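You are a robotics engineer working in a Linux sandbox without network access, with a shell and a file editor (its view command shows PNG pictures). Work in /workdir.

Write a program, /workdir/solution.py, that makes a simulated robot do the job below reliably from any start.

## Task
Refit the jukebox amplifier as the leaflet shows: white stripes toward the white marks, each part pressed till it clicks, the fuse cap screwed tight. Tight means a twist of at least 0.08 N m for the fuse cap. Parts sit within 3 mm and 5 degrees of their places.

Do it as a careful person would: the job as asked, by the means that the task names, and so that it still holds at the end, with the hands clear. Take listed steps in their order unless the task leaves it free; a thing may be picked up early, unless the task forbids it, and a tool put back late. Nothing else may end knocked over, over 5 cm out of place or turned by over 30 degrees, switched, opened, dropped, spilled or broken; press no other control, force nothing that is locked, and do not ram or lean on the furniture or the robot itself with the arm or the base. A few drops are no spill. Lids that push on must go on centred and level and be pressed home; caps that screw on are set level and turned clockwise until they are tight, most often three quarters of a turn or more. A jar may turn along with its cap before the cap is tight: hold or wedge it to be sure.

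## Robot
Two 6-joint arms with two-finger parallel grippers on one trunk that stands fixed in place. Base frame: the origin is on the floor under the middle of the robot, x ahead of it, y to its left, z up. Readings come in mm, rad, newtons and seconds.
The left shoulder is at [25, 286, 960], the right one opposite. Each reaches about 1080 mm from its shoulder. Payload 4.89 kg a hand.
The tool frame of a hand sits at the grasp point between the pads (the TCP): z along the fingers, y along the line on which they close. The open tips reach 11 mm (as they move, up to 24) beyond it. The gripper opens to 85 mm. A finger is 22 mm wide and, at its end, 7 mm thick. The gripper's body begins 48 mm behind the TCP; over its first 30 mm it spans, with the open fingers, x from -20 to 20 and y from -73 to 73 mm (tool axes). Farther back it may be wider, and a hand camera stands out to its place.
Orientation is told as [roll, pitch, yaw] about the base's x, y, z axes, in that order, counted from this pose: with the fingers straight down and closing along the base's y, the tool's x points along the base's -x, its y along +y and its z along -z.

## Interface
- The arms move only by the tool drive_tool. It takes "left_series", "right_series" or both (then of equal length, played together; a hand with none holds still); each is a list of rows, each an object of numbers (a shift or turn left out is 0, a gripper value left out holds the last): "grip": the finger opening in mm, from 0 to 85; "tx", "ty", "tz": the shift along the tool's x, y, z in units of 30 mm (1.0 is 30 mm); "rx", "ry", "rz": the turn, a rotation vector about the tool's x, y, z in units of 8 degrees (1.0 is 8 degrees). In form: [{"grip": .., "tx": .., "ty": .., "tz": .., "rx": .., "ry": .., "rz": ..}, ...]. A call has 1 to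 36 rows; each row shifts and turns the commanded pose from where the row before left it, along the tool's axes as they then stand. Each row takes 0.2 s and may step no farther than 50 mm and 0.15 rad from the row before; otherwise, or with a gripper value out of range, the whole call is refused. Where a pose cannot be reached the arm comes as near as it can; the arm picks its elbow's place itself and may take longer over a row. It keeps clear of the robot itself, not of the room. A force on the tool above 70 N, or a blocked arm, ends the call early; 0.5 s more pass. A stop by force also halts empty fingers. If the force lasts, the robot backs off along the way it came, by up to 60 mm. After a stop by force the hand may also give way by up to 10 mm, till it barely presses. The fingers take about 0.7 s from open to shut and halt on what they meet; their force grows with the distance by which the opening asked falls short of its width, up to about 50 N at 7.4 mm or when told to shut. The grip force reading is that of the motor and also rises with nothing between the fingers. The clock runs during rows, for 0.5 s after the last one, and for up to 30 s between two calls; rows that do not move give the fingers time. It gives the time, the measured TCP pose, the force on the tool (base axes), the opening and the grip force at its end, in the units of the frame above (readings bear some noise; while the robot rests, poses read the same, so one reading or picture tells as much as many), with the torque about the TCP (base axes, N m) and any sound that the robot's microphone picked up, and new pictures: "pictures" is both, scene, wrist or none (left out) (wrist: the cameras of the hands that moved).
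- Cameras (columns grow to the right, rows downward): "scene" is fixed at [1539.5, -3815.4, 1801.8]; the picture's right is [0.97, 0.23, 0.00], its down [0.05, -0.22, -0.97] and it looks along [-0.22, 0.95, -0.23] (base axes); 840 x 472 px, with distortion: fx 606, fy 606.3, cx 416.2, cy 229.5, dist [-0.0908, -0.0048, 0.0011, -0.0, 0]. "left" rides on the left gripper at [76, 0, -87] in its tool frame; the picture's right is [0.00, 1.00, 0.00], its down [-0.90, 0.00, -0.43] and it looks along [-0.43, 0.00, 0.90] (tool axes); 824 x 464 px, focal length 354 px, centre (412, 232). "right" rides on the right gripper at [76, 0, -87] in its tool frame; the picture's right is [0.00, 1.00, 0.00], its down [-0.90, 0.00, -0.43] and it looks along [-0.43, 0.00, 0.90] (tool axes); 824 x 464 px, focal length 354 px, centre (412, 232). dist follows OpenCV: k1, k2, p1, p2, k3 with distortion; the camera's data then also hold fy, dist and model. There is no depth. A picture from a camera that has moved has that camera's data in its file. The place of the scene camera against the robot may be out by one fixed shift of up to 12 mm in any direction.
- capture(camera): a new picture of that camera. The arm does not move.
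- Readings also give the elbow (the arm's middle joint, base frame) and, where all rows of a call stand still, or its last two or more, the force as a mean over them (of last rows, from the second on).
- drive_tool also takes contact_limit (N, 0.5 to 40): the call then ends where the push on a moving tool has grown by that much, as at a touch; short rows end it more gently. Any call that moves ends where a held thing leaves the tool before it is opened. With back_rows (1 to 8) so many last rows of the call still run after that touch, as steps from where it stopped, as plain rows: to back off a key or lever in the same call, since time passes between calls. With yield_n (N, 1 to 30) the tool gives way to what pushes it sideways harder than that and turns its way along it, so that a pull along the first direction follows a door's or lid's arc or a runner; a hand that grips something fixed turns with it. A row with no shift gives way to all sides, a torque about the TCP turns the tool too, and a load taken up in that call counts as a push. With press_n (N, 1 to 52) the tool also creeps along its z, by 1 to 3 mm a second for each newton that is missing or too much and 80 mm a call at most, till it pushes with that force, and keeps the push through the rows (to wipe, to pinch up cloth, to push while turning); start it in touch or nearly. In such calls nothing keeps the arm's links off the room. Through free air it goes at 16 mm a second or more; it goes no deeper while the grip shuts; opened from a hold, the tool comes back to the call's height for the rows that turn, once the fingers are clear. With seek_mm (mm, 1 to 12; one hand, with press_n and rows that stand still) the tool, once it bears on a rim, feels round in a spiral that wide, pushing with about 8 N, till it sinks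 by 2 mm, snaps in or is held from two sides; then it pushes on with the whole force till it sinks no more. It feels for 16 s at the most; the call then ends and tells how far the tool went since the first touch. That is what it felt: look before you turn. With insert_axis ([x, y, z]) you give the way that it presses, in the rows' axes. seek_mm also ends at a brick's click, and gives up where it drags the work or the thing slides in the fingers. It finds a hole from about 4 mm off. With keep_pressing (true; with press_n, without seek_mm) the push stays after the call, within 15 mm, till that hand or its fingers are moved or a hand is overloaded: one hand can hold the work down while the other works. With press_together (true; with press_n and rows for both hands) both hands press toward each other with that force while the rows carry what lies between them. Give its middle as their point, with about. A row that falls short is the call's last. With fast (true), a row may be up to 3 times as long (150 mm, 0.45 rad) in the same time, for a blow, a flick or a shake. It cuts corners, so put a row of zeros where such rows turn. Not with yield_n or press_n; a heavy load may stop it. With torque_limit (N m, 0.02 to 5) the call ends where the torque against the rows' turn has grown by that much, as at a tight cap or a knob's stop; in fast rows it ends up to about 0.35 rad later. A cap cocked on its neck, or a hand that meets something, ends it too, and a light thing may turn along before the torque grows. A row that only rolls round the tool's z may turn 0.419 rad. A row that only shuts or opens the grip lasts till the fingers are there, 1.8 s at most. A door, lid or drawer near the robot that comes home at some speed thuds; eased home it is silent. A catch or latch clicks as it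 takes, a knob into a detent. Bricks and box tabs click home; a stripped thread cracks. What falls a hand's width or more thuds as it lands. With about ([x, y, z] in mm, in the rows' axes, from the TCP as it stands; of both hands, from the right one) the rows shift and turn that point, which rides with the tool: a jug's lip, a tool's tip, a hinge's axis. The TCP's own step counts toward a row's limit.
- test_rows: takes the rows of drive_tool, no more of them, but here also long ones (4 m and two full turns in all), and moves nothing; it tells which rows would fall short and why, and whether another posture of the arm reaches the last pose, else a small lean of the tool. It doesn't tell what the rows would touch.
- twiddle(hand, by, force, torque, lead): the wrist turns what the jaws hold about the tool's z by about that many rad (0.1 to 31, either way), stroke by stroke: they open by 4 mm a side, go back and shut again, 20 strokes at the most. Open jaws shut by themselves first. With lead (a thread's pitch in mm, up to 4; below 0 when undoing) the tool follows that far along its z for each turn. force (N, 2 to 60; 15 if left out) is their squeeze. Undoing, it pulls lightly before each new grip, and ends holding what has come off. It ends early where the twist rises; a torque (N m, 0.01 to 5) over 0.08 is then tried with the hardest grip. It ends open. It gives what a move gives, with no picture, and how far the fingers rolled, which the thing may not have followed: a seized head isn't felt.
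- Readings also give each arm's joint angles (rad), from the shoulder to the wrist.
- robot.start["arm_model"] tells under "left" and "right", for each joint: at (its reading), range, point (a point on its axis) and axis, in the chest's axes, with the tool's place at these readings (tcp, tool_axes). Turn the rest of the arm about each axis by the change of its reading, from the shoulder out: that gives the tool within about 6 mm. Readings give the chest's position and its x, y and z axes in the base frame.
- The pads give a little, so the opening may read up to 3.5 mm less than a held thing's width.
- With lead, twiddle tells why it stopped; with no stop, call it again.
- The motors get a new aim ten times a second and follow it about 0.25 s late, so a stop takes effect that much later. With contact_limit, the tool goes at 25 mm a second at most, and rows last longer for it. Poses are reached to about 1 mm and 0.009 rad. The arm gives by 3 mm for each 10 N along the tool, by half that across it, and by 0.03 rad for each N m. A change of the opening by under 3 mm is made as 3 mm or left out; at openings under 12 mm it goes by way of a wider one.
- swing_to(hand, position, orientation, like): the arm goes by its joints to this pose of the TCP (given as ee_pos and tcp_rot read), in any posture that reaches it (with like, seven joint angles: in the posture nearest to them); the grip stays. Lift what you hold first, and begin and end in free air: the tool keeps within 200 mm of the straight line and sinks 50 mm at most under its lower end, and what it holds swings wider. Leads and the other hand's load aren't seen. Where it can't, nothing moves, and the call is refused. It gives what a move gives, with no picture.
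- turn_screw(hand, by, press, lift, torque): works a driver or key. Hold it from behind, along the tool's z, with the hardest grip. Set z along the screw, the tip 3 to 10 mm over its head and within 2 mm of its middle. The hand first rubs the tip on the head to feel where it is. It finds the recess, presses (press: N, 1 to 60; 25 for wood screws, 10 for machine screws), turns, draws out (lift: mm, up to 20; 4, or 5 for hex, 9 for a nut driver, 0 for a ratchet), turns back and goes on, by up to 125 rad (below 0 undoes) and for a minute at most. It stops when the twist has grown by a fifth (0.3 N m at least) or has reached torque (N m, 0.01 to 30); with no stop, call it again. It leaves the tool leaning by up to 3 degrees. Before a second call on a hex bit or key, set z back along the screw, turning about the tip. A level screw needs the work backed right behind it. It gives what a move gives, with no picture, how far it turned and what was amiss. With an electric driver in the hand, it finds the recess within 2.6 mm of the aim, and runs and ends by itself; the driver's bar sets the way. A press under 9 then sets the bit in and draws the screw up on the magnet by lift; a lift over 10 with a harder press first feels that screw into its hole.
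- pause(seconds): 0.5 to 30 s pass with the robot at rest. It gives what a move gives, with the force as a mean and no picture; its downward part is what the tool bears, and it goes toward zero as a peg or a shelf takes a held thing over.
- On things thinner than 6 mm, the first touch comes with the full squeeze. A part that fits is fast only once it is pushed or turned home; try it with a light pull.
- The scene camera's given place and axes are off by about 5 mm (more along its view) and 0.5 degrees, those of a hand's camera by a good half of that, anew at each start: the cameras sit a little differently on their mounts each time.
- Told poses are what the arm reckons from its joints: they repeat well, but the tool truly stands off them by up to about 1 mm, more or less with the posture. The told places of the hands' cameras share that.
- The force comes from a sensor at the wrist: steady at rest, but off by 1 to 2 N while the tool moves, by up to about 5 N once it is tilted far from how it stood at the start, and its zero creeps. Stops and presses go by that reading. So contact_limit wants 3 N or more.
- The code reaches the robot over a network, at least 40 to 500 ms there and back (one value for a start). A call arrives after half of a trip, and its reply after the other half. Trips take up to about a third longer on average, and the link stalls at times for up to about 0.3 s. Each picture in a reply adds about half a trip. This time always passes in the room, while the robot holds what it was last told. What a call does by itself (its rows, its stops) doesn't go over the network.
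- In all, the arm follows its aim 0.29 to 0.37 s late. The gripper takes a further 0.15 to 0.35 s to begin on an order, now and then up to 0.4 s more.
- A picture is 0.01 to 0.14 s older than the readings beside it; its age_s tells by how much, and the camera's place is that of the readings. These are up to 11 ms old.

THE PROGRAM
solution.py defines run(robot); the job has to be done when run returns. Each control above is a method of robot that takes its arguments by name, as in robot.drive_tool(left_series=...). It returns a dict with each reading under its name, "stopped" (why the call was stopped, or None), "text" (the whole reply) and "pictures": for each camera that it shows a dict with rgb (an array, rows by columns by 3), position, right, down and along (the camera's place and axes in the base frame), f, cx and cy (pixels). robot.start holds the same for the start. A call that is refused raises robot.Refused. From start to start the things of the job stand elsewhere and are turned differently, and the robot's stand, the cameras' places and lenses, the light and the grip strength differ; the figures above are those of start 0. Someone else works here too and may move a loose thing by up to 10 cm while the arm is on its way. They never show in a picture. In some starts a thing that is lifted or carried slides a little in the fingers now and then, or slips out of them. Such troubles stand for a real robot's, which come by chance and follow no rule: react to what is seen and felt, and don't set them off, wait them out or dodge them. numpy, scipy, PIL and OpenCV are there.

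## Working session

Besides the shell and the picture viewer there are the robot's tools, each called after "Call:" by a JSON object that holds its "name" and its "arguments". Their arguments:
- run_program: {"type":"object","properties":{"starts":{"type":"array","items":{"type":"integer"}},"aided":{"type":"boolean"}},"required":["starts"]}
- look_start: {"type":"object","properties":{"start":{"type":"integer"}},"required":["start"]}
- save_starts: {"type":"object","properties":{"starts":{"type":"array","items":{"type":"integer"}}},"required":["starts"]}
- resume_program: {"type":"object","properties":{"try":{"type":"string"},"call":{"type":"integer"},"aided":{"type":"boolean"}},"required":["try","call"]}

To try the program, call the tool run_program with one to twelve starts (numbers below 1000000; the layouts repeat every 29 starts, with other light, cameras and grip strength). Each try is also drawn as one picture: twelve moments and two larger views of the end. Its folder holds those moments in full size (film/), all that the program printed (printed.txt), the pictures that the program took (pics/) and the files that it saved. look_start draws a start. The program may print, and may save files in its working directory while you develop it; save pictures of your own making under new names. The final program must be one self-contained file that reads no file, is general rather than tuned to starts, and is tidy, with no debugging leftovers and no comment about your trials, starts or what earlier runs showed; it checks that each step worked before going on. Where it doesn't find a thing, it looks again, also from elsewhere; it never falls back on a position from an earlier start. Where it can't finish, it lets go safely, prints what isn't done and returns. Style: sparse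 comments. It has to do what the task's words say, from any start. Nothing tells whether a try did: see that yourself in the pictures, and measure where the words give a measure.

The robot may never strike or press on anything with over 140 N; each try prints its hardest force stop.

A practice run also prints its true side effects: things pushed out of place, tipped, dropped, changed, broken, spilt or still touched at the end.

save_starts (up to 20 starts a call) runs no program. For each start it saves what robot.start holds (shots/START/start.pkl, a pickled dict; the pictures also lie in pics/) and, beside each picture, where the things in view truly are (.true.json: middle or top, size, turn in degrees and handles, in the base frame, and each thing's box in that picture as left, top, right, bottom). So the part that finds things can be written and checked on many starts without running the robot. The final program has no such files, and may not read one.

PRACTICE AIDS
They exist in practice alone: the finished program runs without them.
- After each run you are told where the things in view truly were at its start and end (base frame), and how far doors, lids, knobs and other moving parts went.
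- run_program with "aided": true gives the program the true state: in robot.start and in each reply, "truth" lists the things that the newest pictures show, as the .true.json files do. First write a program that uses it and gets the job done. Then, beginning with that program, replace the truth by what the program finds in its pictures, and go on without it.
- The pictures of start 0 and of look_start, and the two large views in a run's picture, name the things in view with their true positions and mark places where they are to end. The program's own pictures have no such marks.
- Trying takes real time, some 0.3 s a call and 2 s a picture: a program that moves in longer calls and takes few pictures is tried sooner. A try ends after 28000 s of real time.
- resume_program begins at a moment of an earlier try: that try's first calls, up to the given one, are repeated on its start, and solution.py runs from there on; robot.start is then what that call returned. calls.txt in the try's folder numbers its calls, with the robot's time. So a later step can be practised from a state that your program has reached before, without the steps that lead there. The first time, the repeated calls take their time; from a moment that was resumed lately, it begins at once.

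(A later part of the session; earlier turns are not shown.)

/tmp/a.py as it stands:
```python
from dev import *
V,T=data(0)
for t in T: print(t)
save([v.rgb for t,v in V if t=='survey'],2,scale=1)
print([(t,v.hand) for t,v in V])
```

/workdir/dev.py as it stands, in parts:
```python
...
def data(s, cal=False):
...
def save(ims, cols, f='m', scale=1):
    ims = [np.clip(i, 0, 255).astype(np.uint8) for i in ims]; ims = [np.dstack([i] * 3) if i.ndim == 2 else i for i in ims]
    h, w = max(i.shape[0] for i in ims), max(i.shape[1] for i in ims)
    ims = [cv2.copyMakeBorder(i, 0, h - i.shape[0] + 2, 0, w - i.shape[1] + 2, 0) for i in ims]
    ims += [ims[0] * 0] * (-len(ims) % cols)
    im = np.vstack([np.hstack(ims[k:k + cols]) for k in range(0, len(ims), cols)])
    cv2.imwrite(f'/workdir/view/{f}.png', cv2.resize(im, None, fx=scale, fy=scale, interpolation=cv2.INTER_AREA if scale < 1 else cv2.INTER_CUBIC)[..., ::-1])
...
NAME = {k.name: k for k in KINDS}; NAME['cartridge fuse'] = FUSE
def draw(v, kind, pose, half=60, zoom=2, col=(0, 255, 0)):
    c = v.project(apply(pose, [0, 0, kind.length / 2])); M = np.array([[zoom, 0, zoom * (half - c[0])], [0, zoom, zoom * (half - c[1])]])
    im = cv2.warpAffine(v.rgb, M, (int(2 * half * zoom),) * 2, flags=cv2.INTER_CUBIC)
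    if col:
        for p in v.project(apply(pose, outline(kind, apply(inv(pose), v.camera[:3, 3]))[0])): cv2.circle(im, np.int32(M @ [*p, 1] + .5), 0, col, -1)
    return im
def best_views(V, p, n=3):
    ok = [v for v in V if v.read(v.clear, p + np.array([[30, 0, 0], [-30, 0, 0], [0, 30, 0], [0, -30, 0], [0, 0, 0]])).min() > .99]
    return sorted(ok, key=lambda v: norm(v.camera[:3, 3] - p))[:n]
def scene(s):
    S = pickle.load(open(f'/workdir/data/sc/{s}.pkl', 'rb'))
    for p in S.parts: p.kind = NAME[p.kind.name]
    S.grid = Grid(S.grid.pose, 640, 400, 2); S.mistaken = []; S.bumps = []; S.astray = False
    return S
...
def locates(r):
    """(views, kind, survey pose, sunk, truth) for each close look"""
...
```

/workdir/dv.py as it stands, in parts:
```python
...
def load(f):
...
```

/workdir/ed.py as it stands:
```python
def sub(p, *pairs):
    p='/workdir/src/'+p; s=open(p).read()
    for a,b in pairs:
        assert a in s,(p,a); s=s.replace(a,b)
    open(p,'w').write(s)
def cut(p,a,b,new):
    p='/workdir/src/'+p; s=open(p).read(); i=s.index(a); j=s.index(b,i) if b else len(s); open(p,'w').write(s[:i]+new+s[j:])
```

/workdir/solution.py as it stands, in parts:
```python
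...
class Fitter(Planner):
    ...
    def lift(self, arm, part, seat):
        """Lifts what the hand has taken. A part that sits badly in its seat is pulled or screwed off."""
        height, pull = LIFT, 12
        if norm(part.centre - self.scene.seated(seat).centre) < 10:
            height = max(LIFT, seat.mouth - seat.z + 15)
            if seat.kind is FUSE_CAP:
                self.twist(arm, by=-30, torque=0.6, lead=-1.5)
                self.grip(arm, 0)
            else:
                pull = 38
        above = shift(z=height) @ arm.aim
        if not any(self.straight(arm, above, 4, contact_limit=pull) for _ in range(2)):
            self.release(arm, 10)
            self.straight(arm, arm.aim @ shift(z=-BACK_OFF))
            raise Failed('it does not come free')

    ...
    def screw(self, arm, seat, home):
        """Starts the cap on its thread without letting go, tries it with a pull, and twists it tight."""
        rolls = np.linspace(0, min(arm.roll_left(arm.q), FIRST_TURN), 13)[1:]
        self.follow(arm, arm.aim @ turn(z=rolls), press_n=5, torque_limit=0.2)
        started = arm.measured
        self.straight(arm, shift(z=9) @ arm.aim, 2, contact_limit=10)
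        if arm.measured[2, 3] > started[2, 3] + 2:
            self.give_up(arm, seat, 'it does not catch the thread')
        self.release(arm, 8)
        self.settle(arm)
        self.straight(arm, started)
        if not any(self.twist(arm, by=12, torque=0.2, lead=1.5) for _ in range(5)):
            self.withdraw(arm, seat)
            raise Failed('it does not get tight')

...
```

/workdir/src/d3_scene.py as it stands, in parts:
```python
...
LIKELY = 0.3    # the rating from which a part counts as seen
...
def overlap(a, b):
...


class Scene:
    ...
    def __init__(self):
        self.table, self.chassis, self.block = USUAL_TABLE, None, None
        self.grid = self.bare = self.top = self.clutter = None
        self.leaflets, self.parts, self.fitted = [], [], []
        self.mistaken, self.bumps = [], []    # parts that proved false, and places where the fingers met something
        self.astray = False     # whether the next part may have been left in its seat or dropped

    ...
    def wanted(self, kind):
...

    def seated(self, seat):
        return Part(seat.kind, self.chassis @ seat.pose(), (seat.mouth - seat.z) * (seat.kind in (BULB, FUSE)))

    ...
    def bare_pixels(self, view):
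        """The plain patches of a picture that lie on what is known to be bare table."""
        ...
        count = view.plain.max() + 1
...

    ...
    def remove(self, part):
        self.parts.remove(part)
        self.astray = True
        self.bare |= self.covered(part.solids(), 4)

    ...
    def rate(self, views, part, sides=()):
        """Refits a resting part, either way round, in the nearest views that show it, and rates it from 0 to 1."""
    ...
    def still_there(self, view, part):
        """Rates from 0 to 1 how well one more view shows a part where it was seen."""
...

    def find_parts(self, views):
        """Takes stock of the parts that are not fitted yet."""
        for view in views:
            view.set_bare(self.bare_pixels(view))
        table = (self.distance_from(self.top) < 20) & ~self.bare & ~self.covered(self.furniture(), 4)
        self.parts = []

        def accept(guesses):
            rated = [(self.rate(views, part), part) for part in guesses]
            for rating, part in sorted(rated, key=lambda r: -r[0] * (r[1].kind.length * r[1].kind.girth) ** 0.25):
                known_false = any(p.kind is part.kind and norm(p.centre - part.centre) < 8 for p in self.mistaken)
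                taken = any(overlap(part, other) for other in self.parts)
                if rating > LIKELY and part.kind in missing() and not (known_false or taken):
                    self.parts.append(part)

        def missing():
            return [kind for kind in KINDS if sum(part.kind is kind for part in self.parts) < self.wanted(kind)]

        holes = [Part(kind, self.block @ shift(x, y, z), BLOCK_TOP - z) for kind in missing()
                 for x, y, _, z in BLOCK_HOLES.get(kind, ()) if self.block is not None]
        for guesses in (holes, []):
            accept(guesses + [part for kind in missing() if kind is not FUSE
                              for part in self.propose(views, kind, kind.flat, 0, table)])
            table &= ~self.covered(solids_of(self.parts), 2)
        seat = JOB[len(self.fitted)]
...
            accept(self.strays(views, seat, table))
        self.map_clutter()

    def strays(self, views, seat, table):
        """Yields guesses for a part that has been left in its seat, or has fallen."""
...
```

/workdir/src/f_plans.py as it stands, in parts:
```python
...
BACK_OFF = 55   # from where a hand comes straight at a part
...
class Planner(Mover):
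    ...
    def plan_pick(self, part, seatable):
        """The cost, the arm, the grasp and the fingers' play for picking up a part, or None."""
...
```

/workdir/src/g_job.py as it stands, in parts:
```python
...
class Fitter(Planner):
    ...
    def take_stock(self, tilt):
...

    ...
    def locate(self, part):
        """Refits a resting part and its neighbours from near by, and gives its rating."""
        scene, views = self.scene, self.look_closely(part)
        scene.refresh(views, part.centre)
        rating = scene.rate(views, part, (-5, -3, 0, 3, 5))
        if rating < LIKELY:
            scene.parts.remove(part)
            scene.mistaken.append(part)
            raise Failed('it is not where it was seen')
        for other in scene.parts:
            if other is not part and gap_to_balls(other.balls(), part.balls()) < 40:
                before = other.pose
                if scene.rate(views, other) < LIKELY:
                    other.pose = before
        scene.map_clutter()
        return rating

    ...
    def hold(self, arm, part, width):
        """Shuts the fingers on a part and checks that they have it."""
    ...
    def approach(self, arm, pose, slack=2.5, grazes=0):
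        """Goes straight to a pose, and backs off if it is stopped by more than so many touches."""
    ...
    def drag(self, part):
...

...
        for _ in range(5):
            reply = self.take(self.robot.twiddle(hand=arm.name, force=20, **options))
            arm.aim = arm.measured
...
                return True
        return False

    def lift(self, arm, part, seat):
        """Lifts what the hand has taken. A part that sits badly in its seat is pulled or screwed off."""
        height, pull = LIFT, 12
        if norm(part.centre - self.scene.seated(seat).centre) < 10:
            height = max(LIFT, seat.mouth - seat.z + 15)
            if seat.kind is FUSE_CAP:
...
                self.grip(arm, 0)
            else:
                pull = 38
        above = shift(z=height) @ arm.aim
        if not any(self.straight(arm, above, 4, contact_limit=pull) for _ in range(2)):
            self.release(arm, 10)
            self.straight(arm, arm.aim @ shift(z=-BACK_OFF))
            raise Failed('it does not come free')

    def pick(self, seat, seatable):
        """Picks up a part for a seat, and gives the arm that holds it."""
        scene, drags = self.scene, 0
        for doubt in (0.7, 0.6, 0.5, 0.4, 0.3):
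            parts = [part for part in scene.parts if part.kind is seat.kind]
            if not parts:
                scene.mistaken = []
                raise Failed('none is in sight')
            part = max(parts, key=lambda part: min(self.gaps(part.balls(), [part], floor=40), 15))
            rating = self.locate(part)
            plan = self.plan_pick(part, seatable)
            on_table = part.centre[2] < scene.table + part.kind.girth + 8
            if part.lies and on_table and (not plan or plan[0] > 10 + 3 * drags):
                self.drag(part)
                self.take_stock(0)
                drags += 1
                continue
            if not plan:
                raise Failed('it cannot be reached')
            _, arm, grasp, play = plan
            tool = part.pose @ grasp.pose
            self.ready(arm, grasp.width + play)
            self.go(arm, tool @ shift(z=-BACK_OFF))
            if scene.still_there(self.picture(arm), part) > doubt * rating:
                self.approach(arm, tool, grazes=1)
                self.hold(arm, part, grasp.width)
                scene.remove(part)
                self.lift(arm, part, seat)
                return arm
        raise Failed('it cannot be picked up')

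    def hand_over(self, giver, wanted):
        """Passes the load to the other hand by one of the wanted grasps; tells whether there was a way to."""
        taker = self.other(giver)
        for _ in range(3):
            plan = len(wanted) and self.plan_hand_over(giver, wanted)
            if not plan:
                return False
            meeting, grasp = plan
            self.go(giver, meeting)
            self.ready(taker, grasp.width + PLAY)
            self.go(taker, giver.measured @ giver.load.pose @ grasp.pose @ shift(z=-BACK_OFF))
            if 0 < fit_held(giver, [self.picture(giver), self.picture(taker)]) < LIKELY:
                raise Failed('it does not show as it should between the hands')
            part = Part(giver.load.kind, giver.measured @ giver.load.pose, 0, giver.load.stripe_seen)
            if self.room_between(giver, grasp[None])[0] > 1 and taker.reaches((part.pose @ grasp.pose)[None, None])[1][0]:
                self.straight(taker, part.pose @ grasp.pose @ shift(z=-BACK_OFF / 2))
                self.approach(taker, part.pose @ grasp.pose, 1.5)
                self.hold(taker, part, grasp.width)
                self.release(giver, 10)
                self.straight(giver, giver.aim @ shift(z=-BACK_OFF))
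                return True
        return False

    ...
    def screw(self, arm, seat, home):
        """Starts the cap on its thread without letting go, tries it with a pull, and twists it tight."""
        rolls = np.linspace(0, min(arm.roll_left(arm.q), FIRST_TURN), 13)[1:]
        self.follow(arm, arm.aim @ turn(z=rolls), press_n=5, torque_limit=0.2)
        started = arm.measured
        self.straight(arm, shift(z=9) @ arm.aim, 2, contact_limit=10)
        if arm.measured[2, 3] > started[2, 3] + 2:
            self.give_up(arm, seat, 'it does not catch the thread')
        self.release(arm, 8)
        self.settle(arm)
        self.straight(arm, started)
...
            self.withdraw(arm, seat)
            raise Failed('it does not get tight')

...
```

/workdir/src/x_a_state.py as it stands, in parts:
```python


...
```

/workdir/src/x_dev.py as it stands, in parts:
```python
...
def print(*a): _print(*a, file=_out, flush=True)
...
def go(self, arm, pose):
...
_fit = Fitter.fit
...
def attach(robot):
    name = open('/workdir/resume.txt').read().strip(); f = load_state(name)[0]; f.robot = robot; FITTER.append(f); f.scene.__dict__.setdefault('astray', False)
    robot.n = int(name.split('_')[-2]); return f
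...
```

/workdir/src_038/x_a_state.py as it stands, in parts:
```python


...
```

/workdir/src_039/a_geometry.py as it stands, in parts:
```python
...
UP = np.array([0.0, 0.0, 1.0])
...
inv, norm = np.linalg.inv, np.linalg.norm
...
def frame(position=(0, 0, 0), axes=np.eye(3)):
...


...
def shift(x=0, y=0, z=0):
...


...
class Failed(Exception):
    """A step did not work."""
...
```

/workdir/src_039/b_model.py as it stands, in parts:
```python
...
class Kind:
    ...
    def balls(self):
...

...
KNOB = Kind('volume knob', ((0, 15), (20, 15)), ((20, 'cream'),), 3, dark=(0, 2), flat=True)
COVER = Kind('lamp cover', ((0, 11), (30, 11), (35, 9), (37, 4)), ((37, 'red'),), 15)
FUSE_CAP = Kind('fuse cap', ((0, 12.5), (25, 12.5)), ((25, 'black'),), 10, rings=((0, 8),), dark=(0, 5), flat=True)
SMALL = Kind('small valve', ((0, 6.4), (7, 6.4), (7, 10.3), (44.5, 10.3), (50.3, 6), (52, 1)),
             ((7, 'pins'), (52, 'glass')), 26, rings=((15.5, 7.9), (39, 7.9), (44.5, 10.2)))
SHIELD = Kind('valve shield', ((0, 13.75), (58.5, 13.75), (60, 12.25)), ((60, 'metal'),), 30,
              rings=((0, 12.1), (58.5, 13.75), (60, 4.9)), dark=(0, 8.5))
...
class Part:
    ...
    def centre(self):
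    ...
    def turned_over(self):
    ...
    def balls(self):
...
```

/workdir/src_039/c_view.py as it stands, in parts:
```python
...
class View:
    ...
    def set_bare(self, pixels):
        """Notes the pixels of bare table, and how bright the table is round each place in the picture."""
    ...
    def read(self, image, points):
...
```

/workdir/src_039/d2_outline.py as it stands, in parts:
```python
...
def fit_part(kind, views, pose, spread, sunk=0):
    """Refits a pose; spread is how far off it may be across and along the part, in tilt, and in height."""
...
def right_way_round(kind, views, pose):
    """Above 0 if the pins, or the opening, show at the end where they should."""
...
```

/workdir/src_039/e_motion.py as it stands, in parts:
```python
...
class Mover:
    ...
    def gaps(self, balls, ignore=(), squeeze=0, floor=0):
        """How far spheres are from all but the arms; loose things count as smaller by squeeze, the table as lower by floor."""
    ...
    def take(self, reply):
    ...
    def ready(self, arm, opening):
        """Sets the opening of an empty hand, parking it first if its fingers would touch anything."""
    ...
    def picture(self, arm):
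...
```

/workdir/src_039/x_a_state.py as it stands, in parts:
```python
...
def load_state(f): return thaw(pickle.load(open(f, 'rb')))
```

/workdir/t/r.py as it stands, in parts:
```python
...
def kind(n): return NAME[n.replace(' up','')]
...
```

```bash
cd /workdir && cat > e1.py <<'E'
from ed import *
cut('g_job.py','    def twist(self','    def lift(','''    def twist(self, arm, until, **options):
        """Turns a cap stroke by stroke, and tells whether it came to the stop that was wanted."""
        for _ in range(5):
            reply = self.take(self.robot.twiddle(hand=arm.name, force=20, **options))
            arm.aim = arm.measured
            if until in str(reply['stopped']):
                return True
        return False

''')
sub('g_job.py',("self.twist(arm, by=-30, torque=0.6, lead=-1.5)","self.twist(arm, 'come off', by=-12, torque=0.6, lead=-1.5)"),
("if not any(self.twist(arm, by=12, torque=0.2, lead=1.5) for _ in range(5)):","if not self.twist(arm, 'twist', by=12, torque=0.2, lead=1.5):"))
E
python3 e1.py; (./py t/a.py $(seq 0 14) > /tmp/a1.txt 2>&1 &) ; timeout 570 ./py t/a.py $(seq 15 28) > /tmp/a2.txt 2>&1; cat /tmp/a1.txt /tmp/a2.txt
```

```text
15 2+22 s, 237 MB, err 4.3 [('valve shield', 90)] [('valve shield', array([1209., -253.,  744.]))]
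16 2+23 s, 238 MB, err 1.7 [] []
17 2+22 s, 240 MB, err 7.1 [] []
18 2+22 s, 242 MB, err 2.9 [] []
19 2+22 s, 244 MB, err 6.6 [] []
20 2+22 s, 244 MB, err 2.4 [] []
21 2+22 s, 244 MB, err 6.5 [] []
22 2+22 s, 244 MB, err 2.1 [] []
23 2+22 s, 244 MB, err 7.2 [] []
24 2+22 s, 244 MB, err 4.5 [] []
25 2+23 s, 244 MB, err 5.8 [('small valve', 90)] [('small valve', array([ 737., -459.,  741.]))]
26 2+24 s, 244 MB, err 7.7 [] []
27 2+24 s, 244 MB, err 6.9 [] []
28 2+23 s, 244 MB, err 2.7 [] []
```

```bash
cd /workdir && sleep 30; cat /tmp/a1.txt; cat > t/q11.py <<'E'
from dev import *
GT=pickle.load(open('data/gt.pkl','rb')); ims=[]
for s in map(int,sys.argv[1:]):
    V,T,C=data(s,True); V=[v for t,v in V if t!='calib']; S=scene(s)
    for v in V: v.set_bare(S.bare_pixels(v))
    for p in S.parts:
        if not [g for g in GT[s] if NAME[g[0]] is p.kind and norm(np.array(g[4]['centre'])-p.centre)<8]:
            g=min([g for g in GT[s] if NAME[g[0]] is p.kind],key=lambda g:norm(np.array(g[4]['centre'])-p.centre)); print(s,p.kind.name,p.centre,g[4]['centre'],'%.2f'%S.rate(V,p))
            for v in best_views(V,p.centre,2): ims.append(draw(v,p.kind,p.pose,50,3))
save(ims,4)
E
./py t/q11.py 15 25
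```

```text
0 2+22 s, 236 MB, err 4.2 [] []
1 2+23 s, 240 MB, err 4.1 [] []
2 2+23 s, 240 MB, err 4.5 [] []
3 2+22 s, 241 MB, err 6.3 [] []
4 2+22 s, 241 MB, err 5.3 [] []
5 2+21 s, 241 MB, err 5.2 [] []
6 2+22 s, 242 MB, err 4.4 [] []
7 2+22 s, 243 MB, err 5.3 [] []
8 2+22 s, 243 MB, err 4.2 [] []
9 2+22 s, 243 MB, err 5.7 [] []
10 3+23 s, 243 MB, err 2.6 [('valve shield', 90)] [('valve shield', array([427.,  66., 745.]))]
11 2+23 s, 243 MB, err 7.2 [] []
12 2+24 s, 243 MB, err 7.4 [] []
13 2+23 s, 244 MB, err 3.1 [] []
14 2+22 s, 244 MB, err 3.9 [] []
15 valve shield [1208.53 -253.14  744.13] [599.0, -52.0, 744.0] 0.52
25 small valve [ 737.05 -459.33  741.29] [725.0, -458.0, 740.0] 0.38
```

View /workdir/view/m.png

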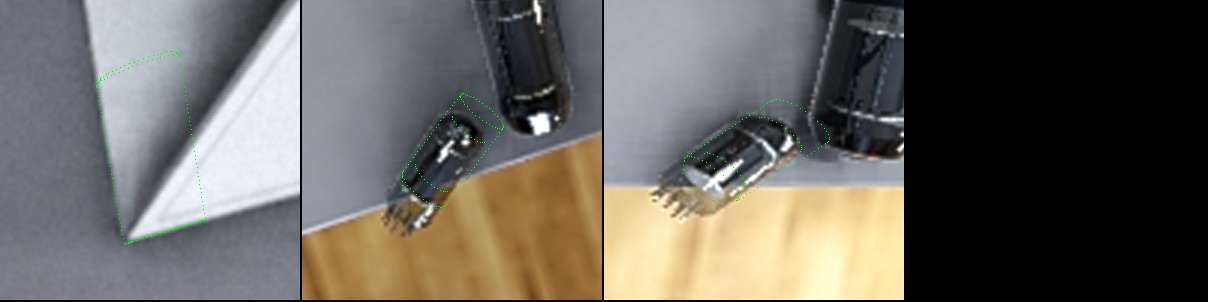

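```bash
cd /workdir && cat > e1.py <<'E'
from ed import *
cut('d3_scene.py','        def accept(guesses):','        def missing():','''        def accept(guesses):
            rated = [(self.rate(views, part), part) for part in guesses]
            for rating, part in sorted(rated, key=lambda r: -r[0] * (r[1].kind.length * r[1].kind.girth) ** 0.25):
                if any(p.kind is part.kind and norm(p.centre - part.centre) < 8 for p in self.doubted):
                    passed_over.append(part)
                elif rating > LIKELY and part.kind in missing() and not any(overlap(part, other) for other in self.parts):
                    self.parts.append(part)

''')
sub('d3_scene.py',('''        self.parts = []

        def accept''','''        self.parts, passed_over = [], []

        def accept'''),
('''        if self.astray and all(part.kind is not seat.kind for part in self.parts):
            accept(self.strays(views, seat, table))
''','''        if self.astray and not self.found(seat.kind):
            accept(self.strays(views, seat, table))
        if not self.found(seat.kind):
            self.doubted = []
            accept(passed_over)
'''),
('if sum(part.kind is kind for part in self.parts) < self.wanted(kind)]','if len(self.found(kind)) < self.wanted(kind)]'),
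('''    def seated(self, seat):''','''    def found(self, kind):
        return [part for part in self.parts if part.kind is kind]

    def seated(self, seat):'''),
('''self.mistaken, self.bumps = [], []    # parts that proved false, and places''','''self.doubted, self.bumps = [], []    # parts that could not be picked up, and places'''))
sub('g_job.py',('''            scene.parts.remove(part)
            scene.mistaken.append(part)
            raise Failed('it is not where''','''            raise Failed('it is not where'''))
cut('g_job.py','    def pick(self, seat','    def hand_over(','''    def pick(self, seat, seatable):
        """Picks up a part for a seat, and gives the arm that holds it."""
        scene, drags = self.scene, 0
        for doubt in (0.7, 0.6, 0.5, 0.4, 0.3):
            if not scene.found(seat.kind):
                raise Failed('none is in sight')
            part = max(scene.found(seat.kind), key=lambda part: min(self.gaps(part.balls(), [part], floor=40), 15))
            scene.doubted.append(part)
            rating = self.locate(part)
            plan = self.plan_pick(part, seatable)
            on_table = part.centre[2] < scene.table + part.kind.girth + 8
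            if part.lies and on_table and (not plan or plan[0] > 10 + 3 * drags):
                self.drag(part)
                scene.doubted.pop()
                self.take_stock(0)
                drags += 1
                continue
            if not plan:
                raise Failed('it cannot be reached')
            _, arm, grasp, play = plan
            tool = part.pose @ grasp.pose
            self.ready(arm, grasp.width + play)
            self.go(arm, tool @ shift(z=-BACK_OFF))
            if scene.still_there(self.picture(arm), part) > doubt * rating:
                self.approach(arm, tool, grazes=1)
                self.hold(arm, part, grasp.width)
                scene.remove(part)
                self.lift(arm, part, seat)
                return arm
        raise Failed('it cannot be picked up')

''')
sub('d3_scene.py',('''        self.parts.remove(part)
        self.astray = True
''','''        self.parts.remove(part)
        self.doubted, self.astray = [other for other in self.doubted if other is not part], True
'''))
sub('x_dev.py',("f.scene.__dict__.setdefault('astray', False)","f.scene.__dict__.setdefault('astray', False); f.scene.__dict__.setdefault('doubted', [])"))
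E
python3 e1.py; sed -i 's/S.mistaken = \[\]/S.doubted = []/' dev.py; grep -n mistaken src/*; cat > t/q12.py <<'E'
from dev import *
R=[]
for d in sorted(glob.glob('runs/03[3489]*'))[int(sys.argv[1])::2]:
    r=os.path.basename(d); S=load_state(sorted(glob.glob(d+'/state_*_fit.pkl'))[0])[0].scene
    for V,k,p,sunk,T,b in locates(r):
        part=Part(k,p,sunk)
        if not part.lies or T is None or norm(T['centre']-part.centre)>25: continue
        for v in V: v.set_bare(S.bare_pixels(v))
        V=[v for v in V if v.read(v.clear,part.balls()[:,:3]).mean()>.8]
        if not V: continue
        two=k is SHIELD or k in (SMALL,COVER,KNOB,FUSE_CAP); ways=[p]+[part.turned_over()]*two
        A=[fit_part(k,V,q,(3,.1,1.5)) for q in ways]; B=[fit_part(k,V,q@shift(z=z),(3,.1,1.5)) for q in ways for z in (-9,9)]
        key=lambda f:f[1]+.08*right_way_round(k,V,f[0])
        def sides(F): return F+[fit_part(k,V,frame(s*np.cross(UP,q[:3,2]))@q,(1.2,.06,.8)) for q,_ in F for s in (-5,-3,0,3,5)]
        a=max(sides(A),key=key); b2=max(sides(sorted(A+B,key=key)[-2:]),key=key)
        e=[norm(Part(k,f[0]).centre-T['centre']) for f in (a,b2)]; R.append(e)
        flip=a[0][:3,2]@b2[0][:3,2]<0
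        if max(e)>3 or flip: print(r[2:],b['n'],k.name,'prior %.1f'%norm(T['centre']-part.centre),np.array(e),'%.2f %.2f'%(a[1],b2[1]),'FLIP'*int(flip),flush=True)
print(len(R),np.sqrt(np.mean(np.square(R),0)))
E
(timeout 560 ./py t/q12.py 0 > /tmp/a1.txt 2>&1 &) ; timeout 560 ./py t/q12.py 1 > /tmp/a2.txt 2>&1; sleep 10; cat /tmp/a1.txt /tmp/a2.txt
```

```text
3_start1 744 tall valve prior 18.6 [14.32 14.32] 0.29 0.29 
3_start15 85 pilot bulb prior 9.1 [5.6 5.6] 0.42 0.42 
3_start15 261 pilot bulb prior 8.1 [4.23 4.67] 0.54 0.57 
4_start11 50 pilot bulb prior 3.4 [3.93 4.28] 0.57 0.58 
4_start11 86 pilot bulb prior 2.4 [3.7 3.7] 0.58 0.58 
4_start11 682 capacitor prior 4.2 [4.3  4.16] 0.58 0.58 
4_start11 775 output valve prior 3.3 [3.11 3.11] 0.55 0.55 
212 [1.77 1.78]
3_start8 89 pilot bulb prior 9.2 [5.74 0.88] 0.40 0.77 
4_start28 714 tall valve prior 9.5 [5.05 2.53] 0.33 0.51 
8_start42 394 valve shield prior 3.9 [0.42 4.48] 0.56 0.37 FLIP
217 [1.29 1.23]
```

```bash
cd /workdir && ls && wc -l src/*
```

```text
__pycache__
build.sh
cal0.pkl
data
dev.py
dv.py
e1.py
ed.py
exp
exp.sh
lay.py
lib
mont.py
pics
py
resume.txt
runs
sheet.py
shots
show.sh
solution.py
src
src_038
src_039
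start0
t
t1.py
t2.py
t3.py
tr.sh
view
   169 src/a_geometry.py
   188 src/b_model.py
   178 src/c_view.py
   102 src/d1_chassis.py
   136 src/d2_outline.py
   266 src/d3_scene.py
   111 src/d4_held.py
   221 src/e_motion.py
   320 src/f_plans.py
   466 src/g_job.py
    17 src/x_a_state.py
   112 src/x_dev.py
  2286 total
```

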